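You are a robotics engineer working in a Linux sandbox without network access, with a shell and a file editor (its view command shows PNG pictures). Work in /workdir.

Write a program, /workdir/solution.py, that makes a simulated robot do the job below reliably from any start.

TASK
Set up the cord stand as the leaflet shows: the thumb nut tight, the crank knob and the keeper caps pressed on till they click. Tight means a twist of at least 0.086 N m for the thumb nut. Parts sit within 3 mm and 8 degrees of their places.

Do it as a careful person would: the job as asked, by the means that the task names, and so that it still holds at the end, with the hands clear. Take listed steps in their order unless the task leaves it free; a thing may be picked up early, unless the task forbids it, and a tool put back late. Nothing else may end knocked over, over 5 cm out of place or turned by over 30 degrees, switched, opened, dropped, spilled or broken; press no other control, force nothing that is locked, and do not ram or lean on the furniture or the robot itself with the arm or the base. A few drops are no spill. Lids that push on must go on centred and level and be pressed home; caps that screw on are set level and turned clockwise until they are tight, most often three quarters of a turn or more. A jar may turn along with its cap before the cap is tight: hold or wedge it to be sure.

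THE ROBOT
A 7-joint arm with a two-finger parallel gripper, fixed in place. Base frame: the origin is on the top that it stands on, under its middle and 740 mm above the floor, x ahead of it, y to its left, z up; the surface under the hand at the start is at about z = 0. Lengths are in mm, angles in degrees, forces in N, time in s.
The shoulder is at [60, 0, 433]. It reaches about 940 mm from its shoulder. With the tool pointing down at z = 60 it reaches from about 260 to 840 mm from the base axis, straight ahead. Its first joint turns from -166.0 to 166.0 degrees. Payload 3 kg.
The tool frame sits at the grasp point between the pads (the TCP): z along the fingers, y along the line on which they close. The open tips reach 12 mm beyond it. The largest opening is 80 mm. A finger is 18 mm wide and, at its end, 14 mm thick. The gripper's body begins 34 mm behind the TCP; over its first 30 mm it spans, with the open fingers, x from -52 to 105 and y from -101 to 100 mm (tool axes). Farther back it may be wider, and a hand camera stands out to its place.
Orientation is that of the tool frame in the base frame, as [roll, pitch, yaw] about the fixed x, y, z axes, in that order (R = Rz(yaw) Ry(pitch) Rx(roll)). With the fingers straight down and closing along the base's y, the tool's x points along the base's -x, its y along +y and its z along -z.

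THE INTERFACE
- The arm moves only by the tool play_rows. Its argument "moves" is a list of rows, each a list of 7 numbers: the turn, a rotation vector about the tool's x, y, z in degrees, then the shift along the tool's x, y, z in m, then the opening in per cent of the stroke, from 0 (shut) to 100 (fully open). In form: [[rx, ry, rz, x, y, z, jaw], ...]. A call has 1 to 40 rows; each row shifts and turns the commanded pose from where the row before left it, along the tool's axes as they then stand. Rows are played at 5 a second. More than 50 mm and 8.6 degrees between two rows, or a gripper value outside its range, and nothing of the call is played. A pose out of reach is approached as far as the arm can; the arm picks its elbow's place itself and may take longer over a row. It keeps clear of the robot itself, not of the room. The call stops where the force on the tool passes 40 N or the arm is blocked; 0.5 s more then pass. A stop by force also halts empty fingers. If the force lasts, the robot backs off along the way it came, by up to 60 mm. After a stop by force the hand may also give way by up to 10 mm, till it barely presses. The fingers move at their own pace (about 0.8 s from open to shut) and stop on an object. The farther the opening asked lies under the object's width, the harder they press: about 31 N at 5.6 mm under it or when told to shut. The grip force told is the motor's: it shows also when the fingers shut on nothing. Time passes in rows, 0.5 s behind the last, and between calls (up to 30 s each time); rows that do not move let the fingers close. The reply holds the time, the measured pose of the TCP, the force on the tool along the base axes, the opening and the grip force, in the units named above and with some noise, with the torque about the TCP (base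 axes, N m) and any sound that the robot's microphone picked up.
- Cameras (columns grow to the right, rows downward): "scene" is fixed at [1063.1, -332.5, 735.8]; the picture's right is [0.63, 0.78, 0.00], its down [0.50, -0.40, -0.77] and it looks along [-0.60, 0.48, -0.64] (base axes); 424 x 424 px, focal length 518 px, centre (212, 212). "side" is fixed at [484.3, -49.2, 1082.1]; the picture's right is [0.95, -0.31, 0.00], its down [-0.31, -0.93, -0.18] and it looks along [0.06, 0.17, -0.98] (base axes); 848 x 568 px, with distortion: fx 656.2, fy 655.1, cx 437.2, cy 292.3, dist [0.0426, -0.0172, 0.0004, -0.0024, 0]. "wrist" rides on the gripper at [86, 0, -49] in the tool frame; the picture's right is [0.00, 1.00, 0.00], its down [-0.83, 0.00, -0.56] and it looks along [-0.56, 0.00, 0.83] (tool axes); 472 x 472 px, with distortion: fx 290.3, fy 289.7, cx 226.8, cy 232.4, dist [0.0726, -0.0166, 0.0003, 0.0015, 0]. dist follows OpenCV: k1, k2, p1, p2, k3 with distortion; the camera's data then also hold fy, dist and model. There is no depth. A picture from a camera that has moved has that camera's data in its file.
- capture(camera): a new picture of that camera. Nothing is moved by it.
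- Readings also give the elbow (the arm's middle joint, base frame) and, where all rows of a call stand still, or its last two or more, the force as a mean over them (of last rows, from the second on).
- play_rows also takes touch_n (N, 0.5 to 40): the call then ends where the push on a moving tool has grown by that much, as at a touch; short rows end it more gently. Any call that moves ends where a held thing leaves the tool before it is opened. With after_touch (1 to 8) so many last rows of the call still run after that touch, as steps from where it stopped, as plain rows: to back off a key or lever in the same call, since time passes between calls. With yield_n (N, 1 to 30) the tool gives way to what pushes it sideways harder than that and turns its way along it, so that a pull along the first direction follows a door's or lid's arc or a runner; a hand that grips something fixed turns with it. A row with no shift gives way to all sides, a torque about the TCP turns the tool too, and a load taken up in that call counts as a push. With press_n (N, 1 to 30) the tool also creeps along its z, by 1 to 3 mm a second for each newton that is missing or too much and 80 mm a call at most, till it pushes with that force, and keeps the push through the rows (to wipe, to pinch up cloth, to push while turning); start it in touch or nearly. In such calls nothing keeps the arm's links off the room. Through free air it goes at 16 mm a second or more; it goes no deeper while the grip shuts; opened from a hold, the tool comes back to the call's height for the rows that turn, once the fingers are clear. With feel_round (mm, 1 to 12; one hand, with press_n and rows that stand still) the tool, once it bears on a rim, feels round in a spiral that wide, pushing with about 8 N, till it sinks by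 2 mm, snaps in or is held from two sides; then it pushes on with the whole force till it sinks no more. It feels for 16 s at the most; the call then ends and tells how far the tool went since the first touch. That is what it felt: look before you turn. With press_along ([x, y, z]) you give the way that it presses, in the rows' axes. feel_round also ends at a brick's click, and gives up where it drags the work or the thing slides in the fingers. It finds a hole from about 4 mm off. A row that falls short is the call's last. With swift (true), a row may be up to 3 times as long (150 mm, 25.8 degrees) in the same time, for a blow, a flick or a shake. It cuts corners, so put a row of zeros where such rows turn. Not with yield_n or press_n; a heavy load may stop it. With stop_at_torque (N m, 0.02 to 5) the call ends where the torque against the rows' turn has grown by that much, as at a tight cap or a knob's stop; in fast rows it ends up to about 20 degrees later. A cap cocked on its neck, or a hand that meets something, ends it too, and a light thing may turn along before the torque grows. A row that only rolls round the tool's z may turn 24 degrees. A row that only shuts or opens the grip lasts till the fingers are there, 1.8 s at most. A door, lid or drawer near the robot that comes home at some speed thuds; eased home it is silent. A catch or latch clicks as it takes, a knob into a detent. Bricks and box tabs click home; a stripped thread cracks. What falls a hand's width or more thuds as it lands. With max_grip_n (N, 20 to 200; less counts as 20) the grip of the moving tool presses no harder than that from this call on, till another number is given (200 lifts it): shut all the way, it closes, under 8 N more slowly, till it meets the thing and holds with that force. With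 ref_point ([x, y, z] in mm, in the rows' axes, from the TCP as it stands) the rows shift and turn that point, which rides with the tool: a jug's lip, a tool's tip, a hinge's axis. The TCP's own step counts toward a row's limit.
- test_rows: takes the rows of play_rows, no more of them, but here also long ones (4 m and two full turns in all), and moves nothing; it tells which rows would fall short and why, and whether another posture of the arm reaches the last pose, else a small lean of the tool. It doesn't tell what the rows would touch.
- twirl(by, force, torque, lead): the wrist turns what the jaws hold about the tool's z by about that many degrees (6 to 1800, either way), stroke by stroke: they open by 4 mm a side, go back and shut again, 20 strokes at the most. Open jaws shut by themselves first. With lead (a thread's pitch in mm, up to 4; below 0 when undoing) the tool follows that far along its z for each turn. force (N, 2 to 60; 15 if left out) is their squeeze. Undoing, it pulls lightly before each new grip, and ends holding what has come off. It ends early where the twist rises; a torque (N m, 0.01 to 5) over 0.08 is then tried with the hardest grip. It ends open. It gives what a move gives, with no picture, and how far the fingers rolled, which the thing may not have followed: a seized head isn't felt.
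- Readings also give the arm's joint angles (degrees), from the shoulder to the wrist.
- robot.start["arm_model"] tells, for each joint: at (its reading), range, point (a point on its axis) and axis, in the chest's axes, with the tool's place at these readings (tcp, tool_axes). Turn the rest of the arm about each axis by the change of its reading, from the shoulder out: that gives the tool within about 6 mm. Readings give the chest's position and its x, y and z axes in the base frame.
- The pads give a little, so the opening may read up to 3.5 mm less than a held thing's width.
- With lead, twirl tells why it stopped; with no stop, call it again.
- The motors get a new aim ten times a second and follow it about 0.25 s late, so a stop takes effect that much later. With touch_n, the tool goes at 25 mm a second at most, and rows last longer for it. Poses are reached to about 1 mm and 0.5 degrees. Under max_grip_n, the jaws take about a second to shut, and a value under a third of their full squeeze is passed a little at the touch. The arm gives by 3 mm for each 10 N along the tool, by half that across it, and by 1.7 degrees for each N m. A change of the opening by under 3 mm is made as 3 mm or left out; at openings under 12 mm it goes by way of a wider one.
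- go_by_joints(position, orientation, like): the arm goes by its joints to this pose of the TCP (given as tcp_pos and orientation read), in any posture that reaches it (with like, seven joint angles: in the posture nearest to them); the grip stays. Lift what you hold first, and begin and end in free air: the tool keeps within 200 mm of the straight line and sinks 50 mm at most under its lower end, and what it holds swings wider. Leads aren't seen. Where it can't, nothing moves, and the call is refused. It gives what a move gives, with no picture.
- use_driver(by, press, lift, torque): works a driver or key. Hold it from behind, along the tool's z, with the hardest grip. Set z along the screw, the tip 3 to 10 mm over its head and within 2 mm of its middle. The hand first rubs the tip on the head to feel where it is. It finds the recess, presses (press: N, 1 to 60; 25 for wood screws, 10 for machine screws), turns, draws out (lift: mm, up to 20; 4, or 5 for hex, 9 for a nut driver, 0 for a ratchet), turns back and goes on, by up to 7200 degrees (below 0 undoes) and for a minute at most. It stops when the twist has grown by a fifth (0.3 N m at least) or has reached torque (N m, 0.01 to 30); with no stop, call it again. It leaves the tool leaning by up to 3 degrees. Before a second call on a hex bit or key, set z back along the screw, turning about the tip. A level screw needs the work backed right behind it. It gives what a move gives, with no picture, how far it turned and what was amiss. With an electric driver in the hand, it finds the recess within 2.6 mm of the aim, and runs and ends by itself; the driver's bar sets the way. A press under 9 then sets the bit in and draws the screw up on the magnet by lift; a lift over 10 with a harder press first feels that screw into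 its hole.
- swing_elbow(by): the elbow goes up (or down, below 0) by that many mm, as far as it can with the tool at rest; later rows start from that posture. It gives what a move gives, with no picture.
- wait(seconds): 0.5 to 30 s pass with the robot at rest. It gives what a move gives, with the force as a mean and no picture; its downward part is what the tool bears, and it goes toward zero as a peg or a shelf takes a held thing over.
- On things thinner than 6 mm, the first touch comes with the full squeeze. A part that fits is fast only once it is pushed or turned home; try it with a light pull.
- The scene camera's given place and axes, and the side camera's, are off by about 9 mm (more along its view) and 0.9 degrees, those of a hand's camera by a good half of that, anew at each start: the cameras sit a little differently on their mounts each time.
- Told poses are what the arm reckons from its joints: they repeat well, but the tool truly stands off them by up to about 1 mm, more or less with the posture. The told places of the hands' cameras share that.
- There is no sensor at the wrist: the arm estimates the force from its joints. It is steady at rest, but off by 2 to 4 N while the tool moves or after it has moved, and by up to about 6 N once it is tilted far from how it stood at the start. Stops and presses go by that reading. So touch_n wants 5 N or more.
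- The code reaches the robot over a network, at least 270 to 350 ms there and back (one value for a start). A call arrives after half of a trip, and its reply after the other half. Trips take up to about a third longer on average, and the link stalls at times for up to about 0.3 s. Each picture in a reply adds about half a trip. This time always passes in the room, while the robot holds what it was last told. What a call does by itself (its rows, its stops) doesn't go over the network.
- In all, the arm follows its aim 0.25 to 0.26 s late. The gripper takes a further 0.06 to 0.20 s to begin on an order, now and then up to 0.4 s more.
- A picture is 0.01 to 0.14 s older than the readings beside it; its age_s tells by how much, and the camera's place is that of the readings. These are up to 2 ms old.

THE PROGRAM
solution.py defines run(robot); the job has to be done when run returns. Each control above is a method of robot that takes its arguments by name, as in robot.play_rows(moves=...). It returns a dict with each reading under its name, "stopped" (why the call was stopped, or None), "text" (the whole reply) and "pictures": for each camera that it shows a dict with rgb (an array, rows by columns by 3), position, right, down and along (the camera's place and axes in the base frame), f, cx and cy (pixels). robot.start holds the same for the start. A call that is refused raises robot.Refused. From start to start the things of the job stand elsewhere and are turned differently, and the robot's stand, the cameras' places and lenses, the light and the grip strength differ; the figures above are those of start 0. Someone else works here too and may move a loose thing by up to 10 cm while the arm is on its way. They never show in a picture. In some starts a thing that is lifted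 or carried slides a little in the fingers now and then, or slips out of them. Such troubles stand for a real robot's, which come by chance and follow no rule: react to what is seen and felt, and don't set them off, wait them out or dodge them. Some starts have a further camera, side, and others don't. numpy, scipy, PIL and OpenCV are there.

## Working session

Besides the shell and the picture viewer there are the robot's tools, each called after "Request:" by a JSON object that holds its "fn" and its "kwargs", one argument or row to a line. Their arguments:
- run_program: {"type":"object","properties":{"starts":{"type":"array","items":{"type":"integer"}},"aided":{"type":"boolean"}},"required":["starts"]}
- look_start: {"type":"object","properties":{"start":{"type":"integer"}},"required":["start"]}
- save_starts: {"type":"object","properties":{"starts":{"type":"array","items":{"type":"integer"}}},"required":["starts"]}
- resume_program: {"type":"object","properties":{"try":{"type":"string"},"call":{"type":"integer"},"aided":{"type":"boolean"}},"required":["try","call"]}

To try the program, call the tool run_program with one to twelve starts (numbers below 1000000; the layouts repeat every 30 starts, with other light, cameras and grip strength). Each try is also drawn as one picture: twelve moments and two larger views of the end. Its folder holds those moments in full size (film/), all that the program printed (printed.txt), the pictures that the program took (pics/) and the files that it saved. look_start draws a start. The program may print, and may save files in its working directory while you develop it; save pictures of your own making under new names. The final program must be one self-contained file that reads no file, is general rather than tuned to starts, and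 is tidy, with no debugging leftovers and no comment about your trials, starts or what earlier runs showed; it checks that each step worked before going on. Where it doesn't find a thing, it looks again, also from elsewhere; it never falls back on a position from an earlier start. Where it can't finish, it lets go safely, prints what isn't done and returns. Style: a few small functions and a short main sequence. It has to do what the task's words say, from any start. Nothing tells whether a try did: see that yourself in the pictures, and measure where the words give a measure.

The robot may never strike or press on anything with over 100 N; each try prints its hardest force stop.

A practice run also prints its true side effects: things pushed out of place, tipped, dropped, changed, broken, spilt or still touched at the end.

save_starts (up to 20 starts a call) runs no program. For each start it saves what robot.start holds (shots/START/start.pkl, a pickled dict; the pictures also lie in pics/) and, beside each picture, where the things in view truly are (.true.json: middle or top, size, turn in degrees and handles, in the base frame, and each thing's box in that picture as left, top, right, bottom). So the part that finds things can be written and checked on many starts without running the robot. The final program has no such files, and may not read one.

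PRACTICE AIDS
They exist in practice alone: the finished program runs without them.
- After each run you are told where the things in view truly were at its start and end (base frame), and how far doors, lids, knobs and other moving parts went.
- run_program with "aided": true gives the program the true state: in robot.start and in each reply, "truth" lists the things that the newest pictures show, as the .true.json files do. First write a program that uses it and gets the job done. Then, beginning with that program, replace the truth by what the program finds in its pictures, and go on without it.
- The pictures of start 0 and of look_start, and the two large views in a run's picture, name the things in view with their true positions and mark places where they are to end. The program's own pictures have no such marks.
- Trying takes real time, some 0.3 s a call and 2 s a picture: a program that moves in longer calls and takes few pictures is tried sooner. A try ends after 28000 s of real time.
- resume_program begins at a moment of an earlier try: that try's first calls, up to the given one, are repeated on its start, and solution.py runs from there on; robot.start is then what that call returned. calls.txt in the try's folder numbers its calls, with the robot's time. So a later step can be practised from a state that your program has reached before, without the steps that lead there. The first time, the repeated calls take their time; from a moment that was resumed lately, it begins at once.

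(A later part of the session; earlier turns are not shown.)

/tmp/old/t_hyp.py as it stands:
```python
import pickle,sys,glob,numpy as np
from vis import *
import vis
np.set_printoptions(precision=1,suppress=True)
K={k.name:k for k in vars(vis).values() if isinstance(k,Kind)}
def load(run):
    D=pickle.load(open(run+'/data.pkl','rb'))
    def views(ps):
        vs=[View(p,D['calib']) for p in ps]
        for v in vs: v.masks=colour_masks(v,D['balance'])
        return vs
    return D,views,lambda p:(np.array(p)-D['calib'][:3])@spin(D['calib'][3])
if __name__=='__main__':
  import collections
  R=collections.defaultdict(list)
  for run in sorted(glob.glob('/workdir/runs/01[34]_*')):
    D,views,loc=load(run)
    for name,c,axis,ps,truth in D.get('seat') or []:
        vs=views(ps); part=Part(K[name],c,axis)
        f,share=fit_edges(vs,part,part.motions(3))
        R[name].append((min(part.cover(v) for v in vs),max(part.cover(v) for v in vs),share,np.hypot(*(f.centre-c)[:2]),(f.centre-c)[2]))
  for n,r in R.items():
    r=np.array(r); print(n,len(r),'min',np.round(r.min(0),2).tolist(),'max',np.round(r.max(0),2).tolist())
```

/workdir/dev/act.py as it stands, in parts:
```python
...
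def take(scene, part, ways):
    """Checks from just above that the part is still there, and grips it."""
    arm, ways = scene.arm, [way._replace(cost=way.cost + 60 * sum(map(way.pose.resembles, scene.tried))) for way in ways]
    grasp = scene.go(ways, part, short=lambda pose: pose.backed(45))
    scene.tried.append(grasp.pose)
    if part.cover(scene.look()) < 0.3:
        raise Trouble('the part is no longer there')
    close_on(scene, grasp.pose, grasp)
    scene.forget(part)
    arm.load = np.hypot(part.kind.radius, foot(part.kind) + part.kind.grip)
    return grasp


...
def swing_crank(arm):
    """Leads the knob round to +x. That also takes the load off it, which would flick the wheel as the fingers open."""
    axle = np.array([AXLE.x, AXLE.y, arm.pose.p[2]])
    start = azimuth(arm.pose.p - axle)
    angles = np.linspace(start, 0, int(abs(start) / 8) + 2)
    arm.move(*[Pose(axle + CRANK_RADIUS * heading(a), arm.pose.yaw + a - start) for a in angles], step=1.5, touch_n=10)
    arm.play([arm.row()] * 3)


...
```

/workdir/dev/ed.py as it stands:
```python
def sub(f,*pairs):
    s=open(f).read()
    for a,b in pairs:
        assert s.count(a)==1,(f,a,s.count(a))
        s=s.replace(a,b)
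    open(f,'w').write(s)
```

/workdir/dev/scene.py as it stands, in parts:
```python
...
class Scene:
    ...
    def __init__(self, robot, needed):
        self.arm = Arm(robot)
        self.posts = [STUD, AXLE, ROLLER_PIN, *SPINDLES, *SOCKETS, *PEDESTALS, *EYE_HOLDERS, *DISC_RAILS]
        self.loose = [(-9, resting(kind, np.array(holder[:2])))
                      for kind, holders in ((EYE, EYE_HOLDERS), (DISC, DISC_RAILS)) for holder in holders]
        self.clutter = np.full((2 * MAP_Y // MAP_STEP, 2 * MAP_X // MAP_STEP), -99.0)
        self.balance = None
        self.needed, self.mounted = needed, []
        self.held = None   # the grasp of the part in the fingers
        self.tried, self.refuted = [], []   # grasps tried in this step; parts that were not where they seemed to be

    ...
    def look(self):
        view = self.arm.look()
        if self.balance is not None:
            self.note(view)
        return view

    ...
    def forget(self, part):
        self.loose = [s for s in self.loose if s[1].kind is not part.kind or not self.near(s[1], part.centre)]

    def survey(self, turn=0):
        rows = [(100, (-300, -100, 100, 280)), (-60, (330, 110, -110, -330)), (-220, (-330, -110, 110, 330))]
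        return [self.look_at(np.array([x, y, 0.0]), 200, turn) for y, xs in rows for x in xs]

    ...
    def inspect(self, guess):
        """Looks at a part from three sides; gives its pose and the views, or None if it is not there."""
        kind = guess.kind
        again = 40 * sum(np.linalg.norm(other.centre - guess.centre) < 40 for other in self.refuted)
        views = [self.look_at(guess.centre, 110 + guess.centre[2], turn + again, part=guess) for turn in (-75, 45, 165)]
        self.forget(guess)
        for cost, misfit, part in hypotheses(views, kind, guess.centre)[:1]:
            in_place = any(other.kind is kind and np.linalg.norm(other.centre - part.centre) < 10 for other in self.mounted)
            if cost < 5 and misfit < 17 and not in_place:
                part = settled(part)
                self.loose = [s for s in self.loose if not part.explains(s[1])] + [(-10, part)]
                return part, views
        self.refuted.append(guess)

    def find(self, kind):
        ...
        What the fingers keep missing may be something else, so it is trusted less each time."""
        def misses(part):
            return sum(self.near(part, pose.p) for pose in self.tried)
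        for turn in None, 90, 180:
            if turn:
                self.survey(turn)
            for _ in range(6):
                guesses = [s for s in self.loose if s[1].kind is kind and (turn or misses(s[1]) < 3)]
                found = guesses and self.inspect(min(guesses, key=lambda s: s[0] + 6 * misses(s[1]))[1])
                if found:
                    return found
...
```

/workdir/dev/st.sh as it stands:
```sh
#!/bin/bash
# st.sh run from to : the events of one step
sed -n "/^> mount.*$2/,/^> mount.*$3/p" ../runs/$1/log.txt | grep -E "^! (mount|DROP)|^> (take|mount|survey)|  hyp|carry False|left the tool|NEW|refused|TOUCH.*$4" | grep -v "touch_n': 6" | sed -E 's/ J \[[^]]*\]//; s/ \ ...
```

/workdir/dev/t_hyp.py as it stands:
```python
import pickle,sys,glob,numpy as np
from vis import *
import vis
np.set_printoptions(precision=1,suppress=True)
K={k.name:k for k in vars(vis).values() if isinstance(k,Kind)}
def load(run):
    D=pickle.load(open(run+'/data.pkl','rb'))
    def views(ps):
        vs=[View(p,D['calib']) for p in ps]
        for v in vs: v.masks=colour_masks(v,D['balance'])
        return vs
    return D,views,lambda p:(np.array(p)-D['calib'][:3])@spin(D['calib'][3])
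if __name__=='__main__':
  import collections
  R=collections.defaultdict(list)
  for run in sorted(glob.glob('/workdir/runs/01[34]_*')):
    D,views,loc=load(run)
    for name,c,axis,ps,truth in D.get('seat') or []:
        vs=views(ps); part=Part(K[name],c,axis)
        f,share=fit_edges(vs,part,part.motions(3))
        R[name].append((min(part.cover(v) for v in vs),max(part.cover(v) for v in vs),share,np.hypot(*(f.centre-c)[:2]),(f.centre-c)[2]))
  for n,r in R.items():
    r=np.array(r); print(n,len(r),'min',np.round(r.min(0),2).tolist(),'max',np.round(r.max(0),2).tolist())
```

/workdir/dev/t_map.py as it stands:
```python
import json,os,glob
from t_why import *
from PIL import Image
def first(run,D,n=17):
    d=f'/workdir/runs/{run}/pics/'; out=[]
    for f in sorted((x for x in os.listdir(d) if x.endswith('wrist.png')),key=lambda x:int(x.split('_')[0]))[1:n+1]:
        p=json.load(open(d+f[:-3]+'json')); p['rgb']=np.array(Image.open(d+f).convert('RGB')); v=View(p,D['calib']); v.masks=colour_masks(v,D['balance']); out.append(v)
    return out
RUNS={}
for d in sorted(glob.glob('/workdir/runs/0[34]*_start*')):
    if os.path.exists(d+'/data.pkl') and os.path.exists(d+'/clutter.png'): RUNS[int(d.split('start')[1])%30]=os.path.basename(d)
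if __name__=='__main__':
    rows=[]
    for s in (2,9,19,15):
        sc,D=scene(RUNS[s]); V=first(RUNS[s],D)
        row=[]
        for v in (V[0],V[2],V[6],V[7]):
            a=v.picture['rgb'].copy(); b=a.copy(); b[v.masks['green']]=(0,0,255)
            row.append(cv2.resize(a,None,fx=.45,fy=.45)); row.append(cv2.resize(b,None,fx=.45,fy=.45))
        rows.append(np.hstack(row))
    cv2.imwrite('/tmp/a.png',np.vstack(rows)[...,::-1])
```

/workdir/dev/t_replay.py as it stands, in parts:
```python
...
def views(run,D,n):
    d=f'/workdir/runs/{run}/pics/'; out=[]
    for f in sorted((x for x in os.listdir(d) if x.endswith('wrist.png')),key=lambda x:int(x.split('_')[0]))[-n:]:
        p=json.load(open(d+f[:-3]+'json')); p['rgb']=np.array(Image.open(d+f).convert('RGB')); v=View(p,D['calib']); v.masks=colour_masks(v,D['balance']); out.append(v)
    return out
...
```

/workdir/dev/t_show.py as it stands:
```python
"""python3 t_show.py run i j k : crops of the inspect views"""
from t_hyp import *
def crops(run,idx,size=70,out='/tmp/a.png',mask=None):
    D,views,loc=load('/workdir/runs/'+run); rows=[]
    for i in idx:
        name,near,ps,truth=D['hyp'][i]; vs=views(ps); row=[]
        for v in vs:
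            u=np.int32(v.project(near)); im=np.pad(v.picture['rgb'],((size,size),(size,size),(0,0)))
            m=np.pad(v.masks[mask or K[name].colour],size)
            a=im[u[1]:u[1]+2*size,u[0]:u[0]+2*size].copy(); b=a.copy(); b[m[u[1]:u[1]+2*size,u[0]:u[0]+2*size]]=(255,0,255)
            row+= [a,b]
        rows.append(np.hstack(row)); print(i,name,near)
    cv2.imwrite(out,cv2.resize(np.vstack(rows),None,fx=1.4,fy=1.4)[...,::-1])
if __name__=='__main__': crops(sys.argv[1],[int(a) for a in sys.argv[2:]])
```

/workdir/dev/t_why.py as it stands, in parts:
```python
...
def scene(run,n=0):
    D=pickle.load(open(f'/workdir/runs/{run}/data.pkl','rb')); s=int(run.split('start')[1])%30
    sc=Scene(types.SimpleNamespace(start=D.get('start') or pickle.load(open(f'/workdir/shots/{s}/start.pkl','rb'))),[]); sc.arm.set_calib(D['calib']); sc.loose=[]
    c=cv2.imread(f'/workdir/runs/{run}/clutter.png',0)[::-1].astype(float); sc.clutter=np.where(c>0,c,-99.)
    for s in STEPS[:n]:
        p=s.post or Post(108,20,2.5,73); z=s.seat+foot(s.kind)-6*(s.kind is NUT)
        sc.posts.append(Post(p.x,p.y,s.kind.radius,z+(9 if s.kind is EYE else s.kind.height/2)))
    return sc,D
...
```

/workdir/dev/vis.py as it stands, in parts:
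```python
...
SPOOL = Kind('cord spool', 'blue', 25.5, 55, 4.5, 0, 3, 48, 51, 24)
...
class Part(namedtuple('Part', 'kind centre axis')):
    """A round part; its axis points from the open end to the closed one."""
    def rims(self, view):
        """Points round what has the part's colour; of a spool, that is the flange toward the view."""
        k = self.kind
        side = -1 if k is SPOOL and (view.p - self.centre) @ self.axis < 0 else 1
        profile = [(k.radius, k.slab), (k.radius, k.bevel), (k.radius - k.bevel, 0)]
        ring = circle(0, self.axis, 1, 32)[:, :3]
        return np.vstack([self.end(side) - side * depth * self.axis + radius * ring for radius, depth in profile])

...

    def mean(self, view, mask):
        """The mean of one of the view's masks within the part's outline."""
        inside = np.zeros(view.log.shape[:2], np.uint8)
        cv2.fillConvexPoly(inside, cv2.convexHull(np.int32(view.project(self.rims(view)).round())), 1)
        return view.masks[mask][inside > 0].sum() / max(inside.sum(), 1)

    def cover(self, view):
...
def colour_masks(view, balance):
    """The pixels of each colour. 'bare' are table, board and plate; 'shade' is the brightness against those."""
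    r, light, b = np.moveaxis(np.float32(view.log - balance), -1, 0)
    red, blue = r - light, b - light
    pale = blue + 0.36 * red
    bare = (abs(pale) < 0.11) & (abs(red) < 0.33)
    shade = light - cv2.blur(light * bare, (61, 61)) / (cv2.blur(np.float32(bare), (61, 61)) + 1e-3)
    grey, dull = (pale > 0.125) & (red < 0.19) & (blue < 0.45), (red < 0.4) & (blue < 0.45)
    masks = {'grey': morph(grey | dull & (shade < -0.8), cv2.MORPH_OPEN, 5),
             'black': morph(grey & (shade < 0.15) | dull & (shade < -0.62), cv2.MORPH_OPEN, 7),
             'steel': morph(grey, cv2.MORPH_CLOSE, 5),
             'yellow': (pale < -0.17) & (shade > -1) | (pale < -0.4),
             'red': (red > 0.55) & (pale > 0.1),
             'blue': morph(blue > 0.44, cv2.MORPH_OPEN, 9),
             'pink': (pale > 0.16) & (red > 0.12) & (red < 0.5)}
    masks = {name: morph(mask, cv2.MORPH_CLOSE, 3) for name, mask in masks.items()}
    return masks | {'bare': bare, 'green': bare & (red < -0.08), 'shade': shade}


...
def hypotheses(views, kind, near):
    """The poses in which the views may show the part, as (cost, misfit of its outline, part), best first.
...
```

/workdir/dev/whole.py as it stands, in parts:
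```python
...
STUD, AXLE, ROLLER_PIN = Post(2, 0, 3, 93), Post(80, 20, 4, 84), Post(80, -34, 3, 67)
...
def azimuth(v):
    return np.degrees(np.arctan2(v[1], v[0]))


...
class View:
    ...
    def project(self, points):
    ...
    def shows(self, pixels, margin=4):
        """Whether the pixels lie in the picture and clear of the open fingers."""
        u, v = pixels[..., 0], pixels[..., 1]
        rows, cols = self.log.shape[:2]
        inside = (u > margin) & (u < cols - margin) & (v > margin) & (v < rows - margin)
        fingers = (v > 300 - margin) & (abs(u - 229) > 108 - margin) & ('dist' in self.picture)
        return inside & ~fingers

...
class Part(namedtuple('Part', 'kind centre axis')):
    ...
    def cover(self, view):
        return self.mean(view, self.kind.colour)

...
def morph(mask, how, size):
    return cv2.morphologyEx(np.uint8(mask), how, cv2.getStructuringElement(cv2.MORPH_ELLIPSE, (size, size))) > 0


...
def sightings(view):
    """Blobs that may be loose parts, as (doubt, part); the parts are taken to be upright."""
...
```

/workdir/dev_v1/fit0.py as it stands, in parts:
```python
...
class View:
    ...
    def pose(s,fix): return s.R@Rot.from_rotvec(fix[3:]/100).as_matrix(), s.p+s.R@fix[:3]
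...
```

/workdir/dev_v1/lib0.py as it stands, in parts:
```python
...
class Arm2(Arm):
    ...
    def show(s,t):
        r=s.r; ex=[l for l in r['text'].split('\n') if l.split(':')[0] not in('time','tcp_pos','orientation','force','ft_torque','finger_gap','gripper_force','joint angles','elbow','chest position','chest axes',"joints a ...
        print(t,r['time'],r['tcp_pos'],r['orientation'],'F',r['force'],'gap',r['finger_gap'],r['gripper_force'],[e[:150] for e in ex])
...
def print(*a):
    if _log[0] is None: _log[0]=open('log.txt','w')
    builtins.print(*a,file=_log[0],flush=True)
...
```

```bash
cd /workdir/dev; grep -n -E "^> (mount|survey|inspect)|  hyp|DROP|NEW spool" ../runs/045_start69/log.txt | tail -22 | cut -c1-170; cat > t_sp.py <<'E'
from t_map import *
from t_replay import views
sc,D=scene('045_start69'); V=views('045_start69',D,40); c=np.array([-188,44,34.5]); cells=[]
for i,v in enumerate(V):
    u=np.int32(v.project(c))
    if v.shows(u[None],20)[0] and np.linalg.norm(v.p-c)<450:
        im=np.pad(v.picture['rgb'],((70,70),(70,70),(0,0))); m=np.pad(v.masks['blue'],70)
        a=im[u[1]:u[1]+140,u[0]:u[0]+140].copy(); b=a.copy(); b[m[u[1]:u[1]+140,u[0]:u[0]+140]]=(255,0,255); cells.append(np.vstack([a,b]))
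        print(i,(v.p-c).round(),[(round(d,1),p.centre.round()) for d,p in sightings(v) if p.kind is SPOOL and np.linalg.norm(p.centre-c)<70])
cv2.imwrite('/tmp/a.png',np.hstack(cells[:12])[...,::-1])
E
timeout 200 python3 t_sp.py
```

```text
1849:  hyp c-9.3 m3.7 t1 | c2.0 m15.7 t90 | c12.5 m28.2 t90 cord spool@[-97.6  38.4  50.5] t1 az169 truth d=[-0.5 -0.2  0.5] tilt 0 yaw -140
1850:> survey  180 [call 1788]
1896:> mount  cord spool 23 [call 1851]
1897:> survey  90 [call 1851]
1949:> inspect  cord spool@[-148.1   50.8   36.5] t0 az0 [call 1918]
1962:  hyp c-10.2 m6.6 t0 | c13.2 m28.1 t90 | c13.3 m29.0 t90 cord spool@[-98.2  38.3  50.4] t0 az0 truth d=[ 0.1 -0.1  0.6] tilt 0 yaw -140
1963:> survey  180 [call 1935]
2011:> mount  cord spool 23 [call 1998]
2012:> survey  90 [call 1998]
2066:> inspect  cord spool@[-141.1   64.4   36.5] t0 az0 [call 2065]
2079:  hyp c-11.1 m5.3 t0 | c13.1 m29.5 t90 | c13.5 m29.7 t90 cord spool@[-98.1  38.4  50.4] t0 az0 truth d=[-0.  -0.2  0.6] tilt 0 yaw -140
2080:> survey  180 [call 2082]
2127:> mount  cord spool 23 [call 2145]
2128:> survey  90 [call 2145]
2181:> inspect  cord spool@[-147.6   50.9   36.5] t0 az0 [call 2212]
2195:  hyp c-9.6 m3.9 t1 | c4.9 m17.1 t90 cord spool@[-97.9  38.5  50.7] t1 az168 truth d=[-0.3 -0.3  0.3] tilt 0 yaw -140
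2196:> survey  180 [call 2229]
2244:> mount  cord spool 23 [call 2292]
2245:> survey  90 [call 2292]
2297:> inspect  cord spool@[-147.5   50.5   36.5] t0 az0 [call 2359]
2310:  hyp c-10.1 m6.5 t0 | c13.0 m29.8 t90 | c13.4 m28.5 t90 cord spool@[-98.3  38.2  50.5] t0 az0 truth d=[ 0.2 -0.   0.5] tilt 0 yaw -140
2311:> survey  180 [call 2376]
0 [ 51. 119. 173.] []
1 [-253.  155.  227.] [(np.float64(4.8), array([-241.,   63.,   36.]))]
2 [-25. 186. 227.] []
7 [-70. -16. 228.] []
13 [-14. 199. 227.] []
14 [218. 170. 226.] [(np.float64(5.5), array([-141.,   64.,   36.]))]
19 [166.  45. 227.] [(np.float64(5.5), array([-148.,   51.,   36.])), (np.float64(5.6), array([-148.,   51.,   36.]))]
20 [-85.  59. 227.] []
25 [ -6. -94. 173.] []
26 [ 14.   5. 217.] []
27 [-23.  98. 173.] []
28 [-254.  153.  227.] [(np.float64(4.7), array([-241.,   62.,   37.]))]
29 [-25. 186. 227.] []
34 [-69. -16. 227.] []
```

View /tmp/a.png

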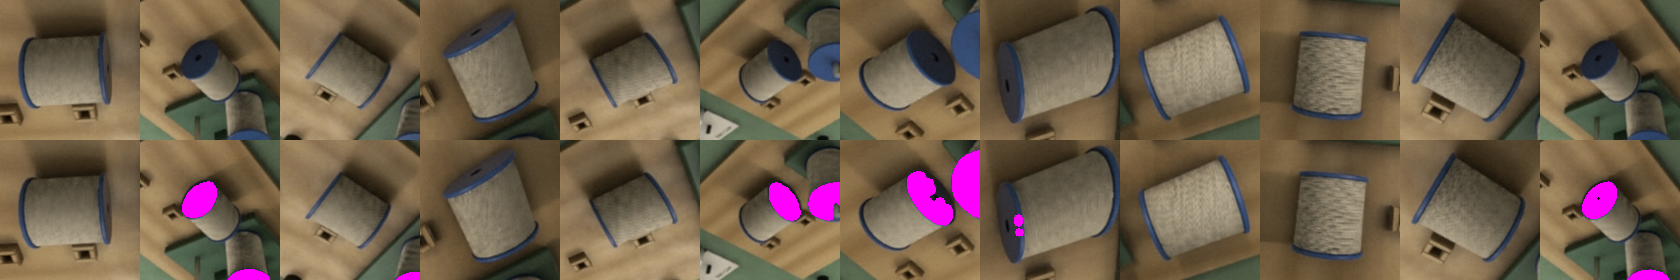

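```bash
cd /workdir/dev; cat > t_sp2.py <<'E'
from t_map import *
from t_replay import views
np.set_printoptions(precision=2,suppress=True)
sc,D=scene('045_start69'); V=views('045_start69',D,40); c=np.array([-188,44,34.5]); cells=[]
for i in 0,1,7,19,20,25:
    v=V[i]; u=np.int32(v.project(c))
    r,l,b=np.moveaxis(np.float32(v.log-D['balance']),-1,0); red,blue=r-l,b-l
    f=lambda im:np.pad(im,70)[u[1]:u[1]+140,u[0]:u[0]+140]
    cells.append(np.vstack([cv2.applyColorMap(np.uint8(np.clip(f(x),0,1)*255),cv2.COLORMAP_JET) for x in (blue,0.5+red,blue-red)]))
cv2.imwrite('/tmp/a.png',np.hstack(cells))
import t_hyp,collections
R=collections.defaultdict(list)
for run in sorted(glob.glob('/workdir/runs/04[2-5]*')):
    D,vs,loc=t_hyp.load(run)
    for name,near,ps,truth in (D['hyp'] or [])[::2]:
        if name.split()[-1] in('cap','roller','disc','spring'):
            for v in vs(ps):
                m=morph(v.masks[K[name].colour],cv2.MORPH_ERODE,3); u=np.int32(v.project(near)); w=np.zeros_like(m); w[max(u[1]-12,0):u[1]+12,max(u[0]-12,0):u[0]+12]=1; m&=w
                if m.sum()>50:
                    r,l,b=(v.log[m]-D['balance']).T; R[name].append([np.median(b-l),np.median(r-l),np.median(b-r)])
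for n,r in R.items(): print(n,len(r),np.percentile(r,[5,50,99],axis=0).round(2).tolist())
E
timeout 400 python3 t_sp2.py
```

```text
tension disc 74 [[0.18, -0.01, 0.18], [0.22, 0.01, 0.21], [0.26, 0.03, 0.27]]
spring 129 [[0.16, -0.05, 0.09], [0.19, -0.03, 0.22], [0.23, 0.09, 0.26]]
pinch roller 55 [[0.25, -0.03, 0.27], [0.27, -0.02, 0.28], [0.28, 0.01, 0.31]]
keeper cap 101 [[0.09, -0.08, 0.18], [0.22, 0.0, 0.22], [0.25, 0.07, 0.25]]
```

View /tmp/a.png

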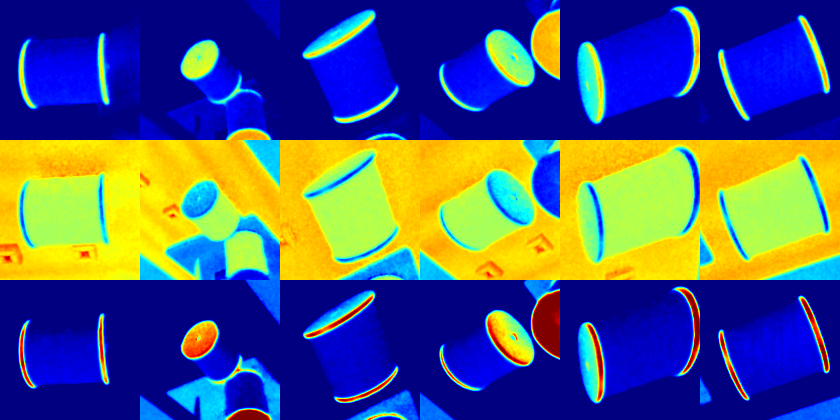

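```bash
cd /workdir/dev; python3 - <<'E'
from ed import sub
sub('vis.py',("morph(blue > 0.44, cv2.MORPH_OPEN, 9)","morph(blue > 0.33, cv2.MORPH_OPEN, 9)"),
('''    def mean(self, view, mask):
        """The mean of one of the view's masks within the part's outline."""
        inside = np.zeros(view.log.shape[:2], np.uint8)
        cv2.fillConvexPoly(inside, cv2.convexHull(np.int32(view.project(self.rims(view)).round())), 1)
        return view.masks[mask][inside > 0].sum() / max(inside.sum(), 1)
''','''    def silhouette(self, view):
        outline = cv2.convexHull(np.int32(view.project(self.rims(view)).round()))
        return cv2.fillConvexPoly(np.zeros(view.log.shape[:2], np.uint8), outline, 1) > 0

    def mean(self, view, mask):
        """The mean of one of the view's masks within the part's outline."""
        inside = self.silhouette(view)
        return view.masks[mask][inside].sum() / max(inside.sum(), 1)
'''))
sub('scene.py',('''        self.forget(guess)
        for cost''','''        self.forget(guess)
        for view, other in product(views, self.mounted):
            if other.kind.colour == kind.colour:
                view.masks[kind.colour] &= ~morph(other.silhouette(view), cv2.MORPH_DILATE, 7)
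        for cost'''))
E
cat > t_sp3.py <<'E'
from t_hyp import *
D,vs,loc=load('/workdir/runs/045_start69')
other=Part(SPOOL,np.array([-98,38,50.5]),UP)
for name,near,ps,truth in D['hyp'][-9:]:
    V=vs(ps)
    for v in V: v.masks['blue']&=~morph(other.silhouette(v),cv2.MORPH_DILATE,7)
    H=hypotheses(V,SPOOL,near); print(near,[(round(c,1),round(m,1),p.centre,round(p.tilt),round(azimuth(p.axis))) for c,m,p in H[:2]])
E
timeout 300 python3 t_sp3.py; cat t_acc.py
```

```text
[-141.5   63.5   36.5] [(np.float64(-3.7), np.float64(3.7), array([-182. ,   51.4,   47.4]), 90, -4), (np.float64(0.4), np.float64(2.5), array([-136.6,   50.4,   45.5]), 40, 140)]
[-141.1   63.4   36.5] [(np.float64(-13.2), np.float64(1.8), array([-188.9,   44.1,   34.4]), 90, 179), (np.float64(0.6), np.float64(2.3), array([-133.3,   38.6,   44.9]), 27, -154)]
[-148.4   50.4   36.5] []
[-140.8   64.2   36.5] [(np.float64(-5.0), np.float64(4.0), array([-184.6,   48.9,   41.1]), 90, -3), (np.float64(0.3), np.float64(3.2), array([-136.3,   49.7,   45.6]), 41, 138)]
[-147.6   50.7   36.5] []
[-148.1   50.8   36.5] []
[-141.1   64.4   36.5] [(np.float64(-3.3), np.float64(3.4), array([-180.8,   54.2,   49.4]), 90, 0), (np.float64(0.2), np.float64(1.9), array([-135. ,   49.2,   47.3]), 43, 138)]
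[-147.6   50.9   36.5] []
[-147.5   50.5   36.5] []
"""regression over stored inspections: python3 t_acc.py out pattern... [kind filter via env]"""
from t_hyp import *
import os
out=[]
for run in sorted(r for p in sys.argv[2:] for r in glob.glob(f'/workdir/runs/{p}_*')):
    try: D,views,loc=load(run)
    except Exception: continue
    for i,(name,near,ps,truth) in enumerate(D['hyp'] or []):
        if os.environ.get('KIND','') not in name: continue
        T=[t for t in truth or [] if t['name'].split()[-1]==name.split()[-1]]
        t=min(T,key=lambda t:np.linalg.norm(loc(t['centre'])-near),default=None)
        if t is None or np.linalg.norm(loc(t['centre'])-near)>80: t=None
        H=hypotheses(views(ps),K[name],near); ok=bool(H) and H[0][0]<5 and H[0][1]<17
        if t is None: res='false' if ok else 'none'
        elif not ok: res='rejected'
        else:
            p=settled(H[0][2]); e=np.linalg.norm(loc(t['centre'])-p.centre); dt=abs(p.tilt-t.get('tilt',0))
            if not p.kind.bevel: dt=min(dt,abs(180-p.tilt-t.get('tilt',0)))
            res='good' if (e<3 and dt<10 or name=='guide eye' and e<17 or 'wheel' in name and e<8) else 'bad'
        out.append((run[-11:],i,name,res))
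pickle.dump(out,open(sys.argv[1],'wb'))
import collections; print(collections.Counter(o[3] for o in out))
```

```bash
cd /workdir/dev; python3 - <<'E'
from t_show import *
D,vs,loc=load('/workdir/runs/045_start69'); n=len(D['hyp'])
crops('045_start69',[n-9,n-8,n-7],size=100)
E
```

```text
27 cord spool [-141.5   63.5   36.5]
28 cord spool [-141.1   63.4   36.5]
29 cord spool [-148.4   50.4   36.5]
```

View /tmp/a.png

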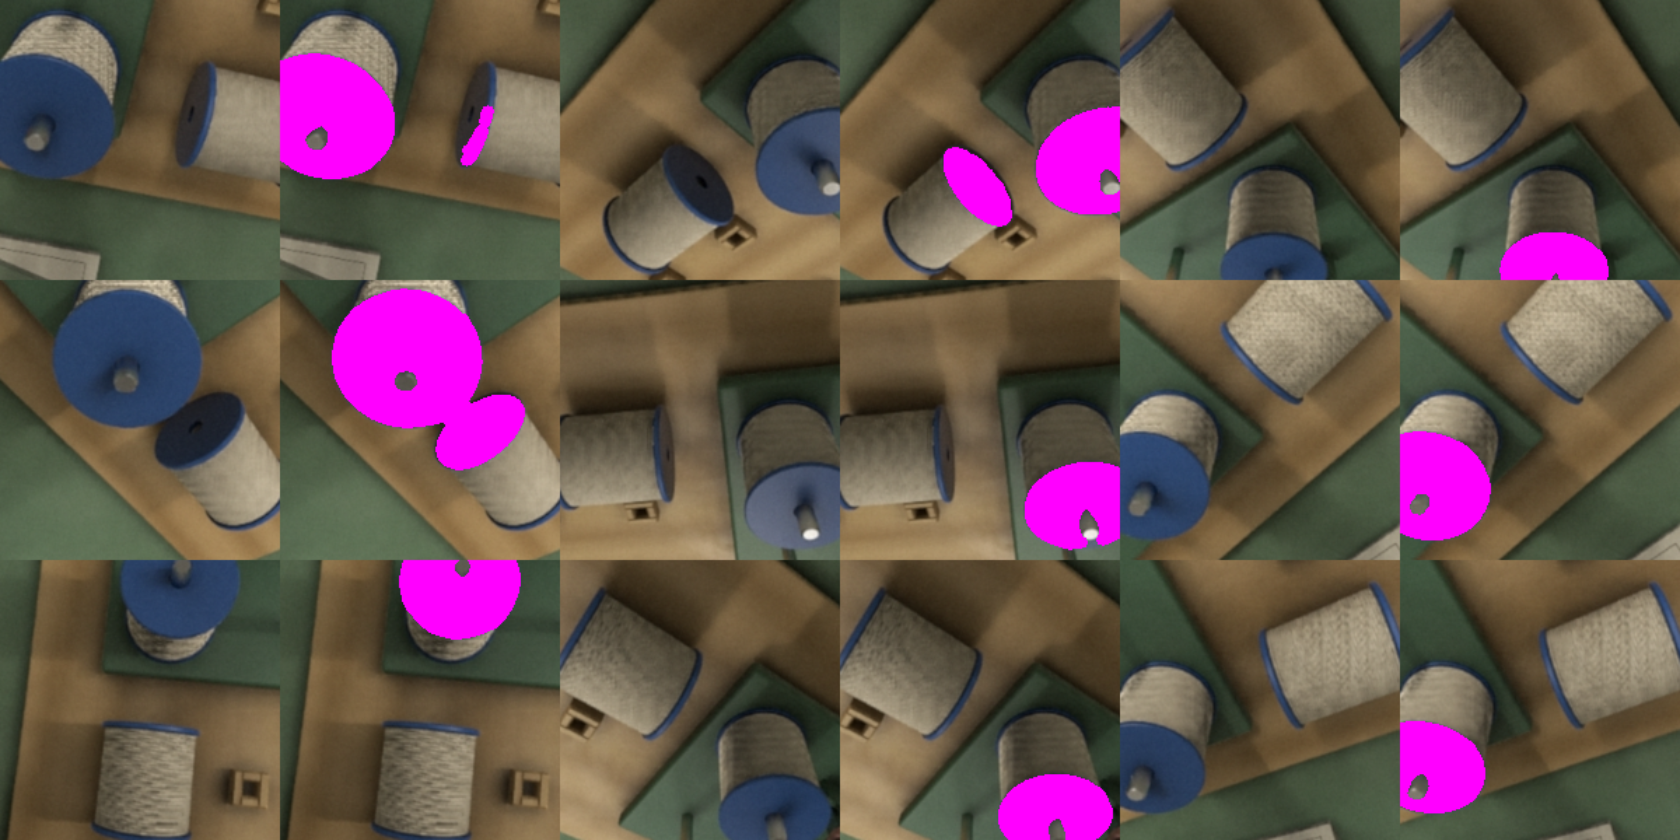

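```bash
cd /workdir/dev; (KIND=spool timeout 550 python3 t_acc.py /tmp/new.pkl 038 042 043 044 045 > /tmp/new.txt &) ; mkdir -p /tmp/old && cp *.py /tmp/old/ && cd /tmp/old && sed -i 's/blue > 0.33/blue > 0.44/' vis.py && KIND=spool timeout 550 python3 t_acc.py /tmp/old.pkl 038 042 043 044 045; sleep 10; cat /tmp/new.txt; python3 - <<'E'
import pickle
a,b=(pickle.load(open(f'/tmp/{n}.pkl','rb')) for n in('old','new'))
for x,y in zip(a,b):
    if x!=y or y[3] not in('good','none'): print(x,y[3])
E
```

```text
Counter({'good': 75, 'bad': 11, 'none': 4, 'false': 2})
Counter({'good': 75, 'bad': 10, 'none': 5, 'false': 1, 'rejected': 1})
('045_start62', 35, 'cord spool', 'false') false
('045_start69', 22, 'cord spool', 'bad') bad
('045_start69', 23, 'cord spool', 'bad') bad
('045_start69', 25, 'cord spool', 'false') none
('045_start69', 27, 'cord spool', 'bad') bad
('045_start69', 28, 'cord spool', 'bad') rejected
('045_start69', 29, 'cord spool', 'bad') bad
('045_start69', 30, 'cord spool', 'bad') bad
('045_start69', 31, 'cord spool', 'bad') bad
('045_start69', 32, 'cord spool', 'bad') bad
('045_start69', 33, 'cord spool', 'bad') bad
('045_start69', 34, 'cord spool', 'bad') bad
('045_start69', 35, 'cord spool', 'bad') bad
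```

```bash
cd /workdir/dev; python3 - <<'E'
from t_show import *
D,vs,loc=load('/workdir/runs/045_start62')
name,near,ps,truth=D['hyp'][35]
print([(round(c,1),round(m,1),p.centre,round(p.tilt),round(azimuth(p.axis))) for c,m,p in hypotheses(vs(ps),SPOOL,near)[:2]])
print([(loc(t['centre']),t['tilt']) for t in truth if 'spool' in t['name']])
crops('045_start62',[35],size=130)
E
./st.sh 045_start62 "cord spool" "keeper" | head -20
```

```text
[(np.float64(-8.2), np.float64(3.4), array([-78.2, 195.3,  27.4]), 0, 0), (np.float64(10.8), np.float64(22.7), array([-75.8, 237.9,  32.1]), 90, 84)]
[(array([-274. ,   99.5,   37. ]), 0), (array([-78.8, 195.7,  28. ]), 180)]
35 cord spool [-105.1   76.    36.5]
> mount cord spool 23 #1292
 hyp c-11.8 m2.8 t16 @[-89. 134.8 33.2] t16 az91 e[-1.1 1.5 -0.2] tilt 16 yaw -27
> take G(c32 P([-89.1 141.5 56.6] y91 l0) w51/69 lay-16 h52 False) d635 rel-58 #1312
! DROP cord spool P([-105.1 76. 161.6] y120 l-3) row 5/39
 carry False P([ -90. -200. 71.5] y-109 l-16) d542 rel70 [16.0, 35.0, 4.0, 113.0, -8.0, 30.0, 40.0] the held thing left the tool
 NEW spool [-78.8 195.7 28. ] 180 #1334
 hyp c-8.4 m3.4 t0 @[-78.2 195.3 27.4] t0 az0 e[-0.6 0.4 0.6] tilt 180 yaw -51
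> take G(c0 P([-78.2 195.3 51.5] y105 l0) w51/69 lay0 h52 True) d656 rel-39 #1349
! DROP cord spool P([-95.5 99.8 162.3] y141 l-0) row 4/11
 carry False P([-98. 38. 153.5] y165 l0) d596 rel8 [11.0, 36.0, 6.0, 111.0, -6.0, 34.0, 15.0] the held thing left the tool
 NEW spool [-93.7 135.6 33. ] 164 #1361
! mount TROUBLE the part has slipped
> mount cord spool 23 #1363
 hyp c-12.1 m2.7 t16 @[-93. 135.2 33.3] t16 az90 e[-0.7 0.3 -0.3] tilt 164 yaw -24
> take G(c35 P([-93. 141.8 56.5] y-90 l15) w51/69 lay31 h52 False) d639 rel121 #1384
 NEW spool [ -90.9 -199.6 28. ] 180 #1400
 hyp c-13.2 m2.3 t0 @[ -89.9 -199.8 27.3] t0 az0 e[-1. 0.2 0.7] tilt 180 yaw -44
> take G(c0 P([ -89.9 -199.8 51.5] y-30 l0) w51/69 lay0 h52 True) d541 rel149 #1415
> mount cord spool 23 #1439
 hyp c-13.4 m3.3 t0 @[-273. 99.4 36.3] t0 az0 e[-1. 0.1 0.7] tilt 0 yaw 161
```

View /tmp/a.png

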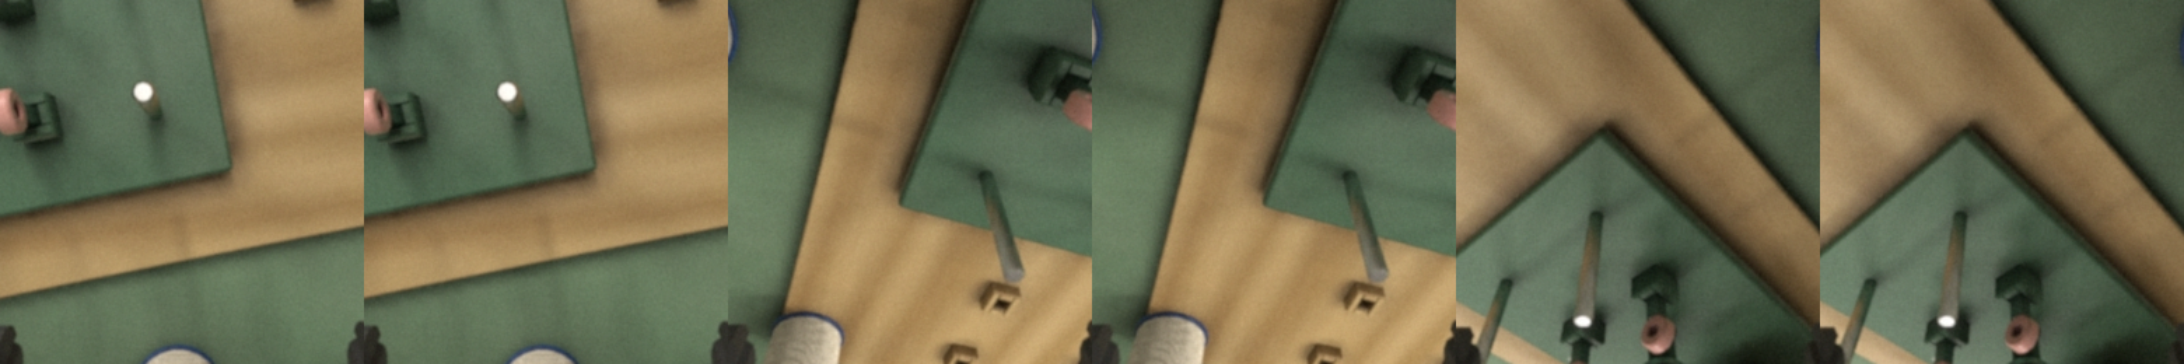

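```bash
cd /workdir/dev; cat t_wheel.py; timeout 200 python3 t_wheel.py 045; timeout 100 python3 t_wheel.py 044; for r in 045_start73 045_start79; do sed -n '/^> push_home.*crank knob/,/^> mount/p' ../runs/$r/log.txt | sed -E 's/ J \[[^]]*\]//; s/.press_along.: \[[^]]*\]//' | cut -c1-230 | grep -v "cover\|go_by" | head -14; done
```

```text
import pickle,glob,sys,numpy as np
for run in sorted(glob.glob(f'/workdir/runs/{sys.argv[1]}_*')):
    D=pickle.load(open(run+'/data.pkl','rb')); c=D['calib']; out=[]
    for kind,n,pic,pose,truth,gap in D['held']:
        w=[t for t in truth or [] if t['name'].endswith('wheel')]
        if w and w[0]['centre'][2]>55: out.append(f"{kind.split()[-1][0]}{(w[0]['yaw']-c[3]+180)%360-180:.0f}")
    print(run[-11:],' '.join(out))
045_start62 w-1 w-1 k-1 k1 k2 s-0 s-0 s-0 s-0 s-0 c-0 c-0 c-0 c-0 c-0 c-0 c-0 c-0
045_start63 
045_start68 w-1 w-1 k-1 k0 s-1 s-1 s-1 s-1 c-1 c-1 c-1 c-1 c-1 c-1 c-1 c-1
045_start69 w-1 w-1 k-1 k1 s1 s1 s1
045_start71 
045_start73 w0 w0 k0 k1 s-11 s-11 s-11 s-11 s-11 s-11 s-11 c-11 c-11 c-11 c-11 c-11 c-11
045_start75 
045_start79 w-0 w-0 k2 k3 s-3 s-3 s-3 s-3 s-3 s-3 c-3 c-3 c-3 c-3 c-3
044_start61 w-0 w-0 k-0 k1 s-3 s-3 s-3 s-3 s-3 c-3 c-3 c-3 c-3 c-3 c-3
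044_start66 w-0 w-0 k1 k3 s12 s12 s12 s12 c12 c12 c12 c12 c12 c12
044_start67 w-1 w-1 k-1 k-1 k-1 s-1 s-1 s-1 s-1 s-1 c-1 c-1 c-1 c-1 c-1 c-1
044_start70 w-1 w-1 k0 k1 s1 s1 s1 s1 c1 c1 c1 c1 c1 c1
044_start76 
044_start82 w-0 w-0 k1 k3 s-5 s-5 s-5 s-5 c-5 c-5 c-5 c-5 c-5 c-5 c-5
> push_home  crank knob 61 P([108.  20.  81.] y150 l0) [call 953]
KEYS {'heard': 'snap'}
   #954 play_rows 10 {'press_n': 22, } t=1889 [615.4, -183.6, 79.0] F [-4.2, 1.0, 21.2] gap 15.1 32.6 ['heard: snap']
  inhand [('crank knob', array([-0.7,  0.2,  6. ]), 3)] tcp err [0. 0. 0.]
   #956 play_rows 2 {'touch_n': 10} t=1891 [615.3, -183.8, 78.9] F [-2.1, 0.8, 21.4] gap 15.1 32.7 
   #957 play_rows 3  t=1892 [615.2, -183.9, 78.9] F [-2.2, 1.1, 20.9] gap 14.9 32.4 
   #958 play_rows 1  t=1894 [614.9, -183.9, 78.9] F [0.6, -0.3, 1.1] gap 28.1 0.0 
   #959 play_rows 6  t=1896 [612.5, -183.6, 159.8] F [1.6, -0.9, 1.2] gap 28.1 0.1 
> check_seated  crank knob 61 [call 959]
   #960 play_rows 2  t=1898 [612.3, -183.6, 170.5] F [1.7, -0.2, 0.3] gap 28.1 0.1 
   #962 play_rows 1  t=1904 [615.2, -184.6, 169.5] F [0.8, 0.3, 0.7] gap 79.9 0.0 
   #964 play_rows 2  t=1905 [615.7, -184.2, 149.7] F [0.6, -0.3, 1.0] gap 79.9 0.0 
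   #966 play_rows 2  t=1907 [615.2, -184.3, 170.1] F [0.4, 1.3, 0.5] gap 79.9 0.1 
   #969 play_rows 2  t=1913 [614.3, -182.1, 150.3] F [1.1, 0.4, 1.3] gap 79.9 0.0 
> push_home  crank knob 61 P([108.   20.2  81. ] y30 l0) [call 943]
KEYS {'heard': 'snap'}
   #944 play_rows 10 {'press_n': 22, } t=1748 [615.0, 257.4, 78.6] F [-5.6, -4.9, 23.2] gap 15.0 32.1 ['heard: snap', 'stops so far: 1, the hardest at 40 N']
  inhand [('crank knob', array([1.1, 0.2, 5.6]), 3)] tcp err [0. 0. 0.]
   #946 play_rows 3 {'touch_n': 10} t=1749 [614.9, 256.4, 78.3] F [-0.2, -0.4, 19.5] gap 15.0 32.1 ['stops so far: 1, the hardest at 40 N']
   #947 play_rows 3  t=1751 [615.0, 256.3, 78.3] F [-0.2, -0.3, 19.1] gap 15.0 32.0 ['stops so far: 1, the hardest at 40 N']
   #948 play_rows 1  t=1753 [614.8, 256.2, 78.5] F [0.0, 0.7, -1.8] gap 28.0 0.1 ['stops so far: 1, the hardest at 40 N']
   #949 play_rows 6  t=1755 [612.7, 254.8, 157.9] F [0.0, 0.1, -1.8] gap 28.0 0.0 ['stops so far: 1, the hardest at 40 N']
> check_seated  crank knob 61 [call 949]
   #950 play_rows 2  t=1756 [612.8, 255.0, 170.1] F [1.6, 0.2, -0.7] gap 28.0 0.0 ['stops so far: 1, the hardest at 40 N']
   #952 play_rows 1  t=1760 [614.8, 256.4, 169.9] F [-0.2, 1.2, -0.7] gap 80.0 0.2 ['stops so far: 1, the hardest at 40 N']
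   #954 play_rows 2  t=1761 [615.5, 256.3, 150.1] F [-0.5, 0.0, -0.9] gap 80.0 0.1 ['stops so far: 1, the hardest at 40 N']
   #956 play_rows 2  t=1763 [614.8, 256.3, 170.0] F [1.1, 1.7, 0.0] gap 80.0 0.0 ['stops so far: 1, the hardest at 40 N']
   #959 play_rows 2  t=1768 [612.7, 257.7, 150.3] F [-0.4, -1.0, -0.2] gap 80.0 0.1 ['stops so far: 1, the hardest at 40 N']
```

```bash
cd /workdir/dev; python3 - <<'E'
from ed import sub
sub('act.py',('''    """Leads the knob round to +x. That also takes the load off it, which would flick the wheel as the fingers open."""
    axle = np.array([AXLE.x, AXLE.y, arm.pose.p[2]])
''','''    """Takes the load off the knob, which would flick the wheel as the fingers open, and leads it round to +x."""
    axle = np.array([AXLE.x, AXLE.y, arm.pose.p[2] + 2])
'''),
('''    """Checks from just above that the part is still there, and grips it."""
''','''    """Checks from just above that the part is still there, and grips it.
    A part that has been found at the same place before is only hidden if it does not show."""
'''),
('''    scene.tried.append(grasp.pose)
    if part.cover(scene.look()) < 0.3:
''','''    scene.tried.append(grasp.pose)
    if part.cover(scene.look()) < 0.3 and scene.tries(part) < 2:
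'''))
sub('scene.py',('''    def survey(self, turn=0):
        rows = [(100, (-300, -100, 100, 280)), (-60, (330, 110, -110, -330)), (-220, (-330, -110, 110, 330))]
''','''    def tries(self, part):
        return sum(self.near(part, pose.p) for pose in self.tried)

    def survey(self):
        """Looks over the whole table, from another side each time."""
        turn, self.surveys = 100 * self.surveys, self.surveys + 1
        rows = [(100, (-300, -100, 100, 280)), (-60, (330, 110, -110, -330)), (-220, (-330, -110, 110, 330))]
'''),
('''        self.balance = None
''','''        self.balance, self.surveys = None, 0
'''),
('''        def misses(part):
            return sum(self.near(part, pose.p) for pose in self.tried)
        for turn in None, 90, 180:
            if turn:
                self.survey(turn)
            for _ in range(6):
                guesses = [s for s in self.loose if s[1].kind is kind and (turn or misses(s[1]) < 3)]
                found = guesses and self.inspect(min(guesses, key=lambda s: s[0] + 6 * misses(s[1]))[1])
''','''        for anew in False, True, True:
            if anew:
                self.survey()
            for _ in range(6):
                guesses = [s for s in self.loose if s[1].kind is kind and (anew or self.tries(s[1]) < 3)]
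                found = guesses and self.inspect(min(guesses, key=lambda s: s[0] + 6 * self.tries(s[1]))[1])
'''))
E
echo '{"max":8,"per":1,"seed":5,"p":0.6}' > inject.json; python3 mk.py dev
```

```text
undefined: set() lines 1312 longest 126
eye [(0, 0, 0, 44, 8), (51, 50, -40, 40, 18), (44, 50, -32, 45, 8)]
```

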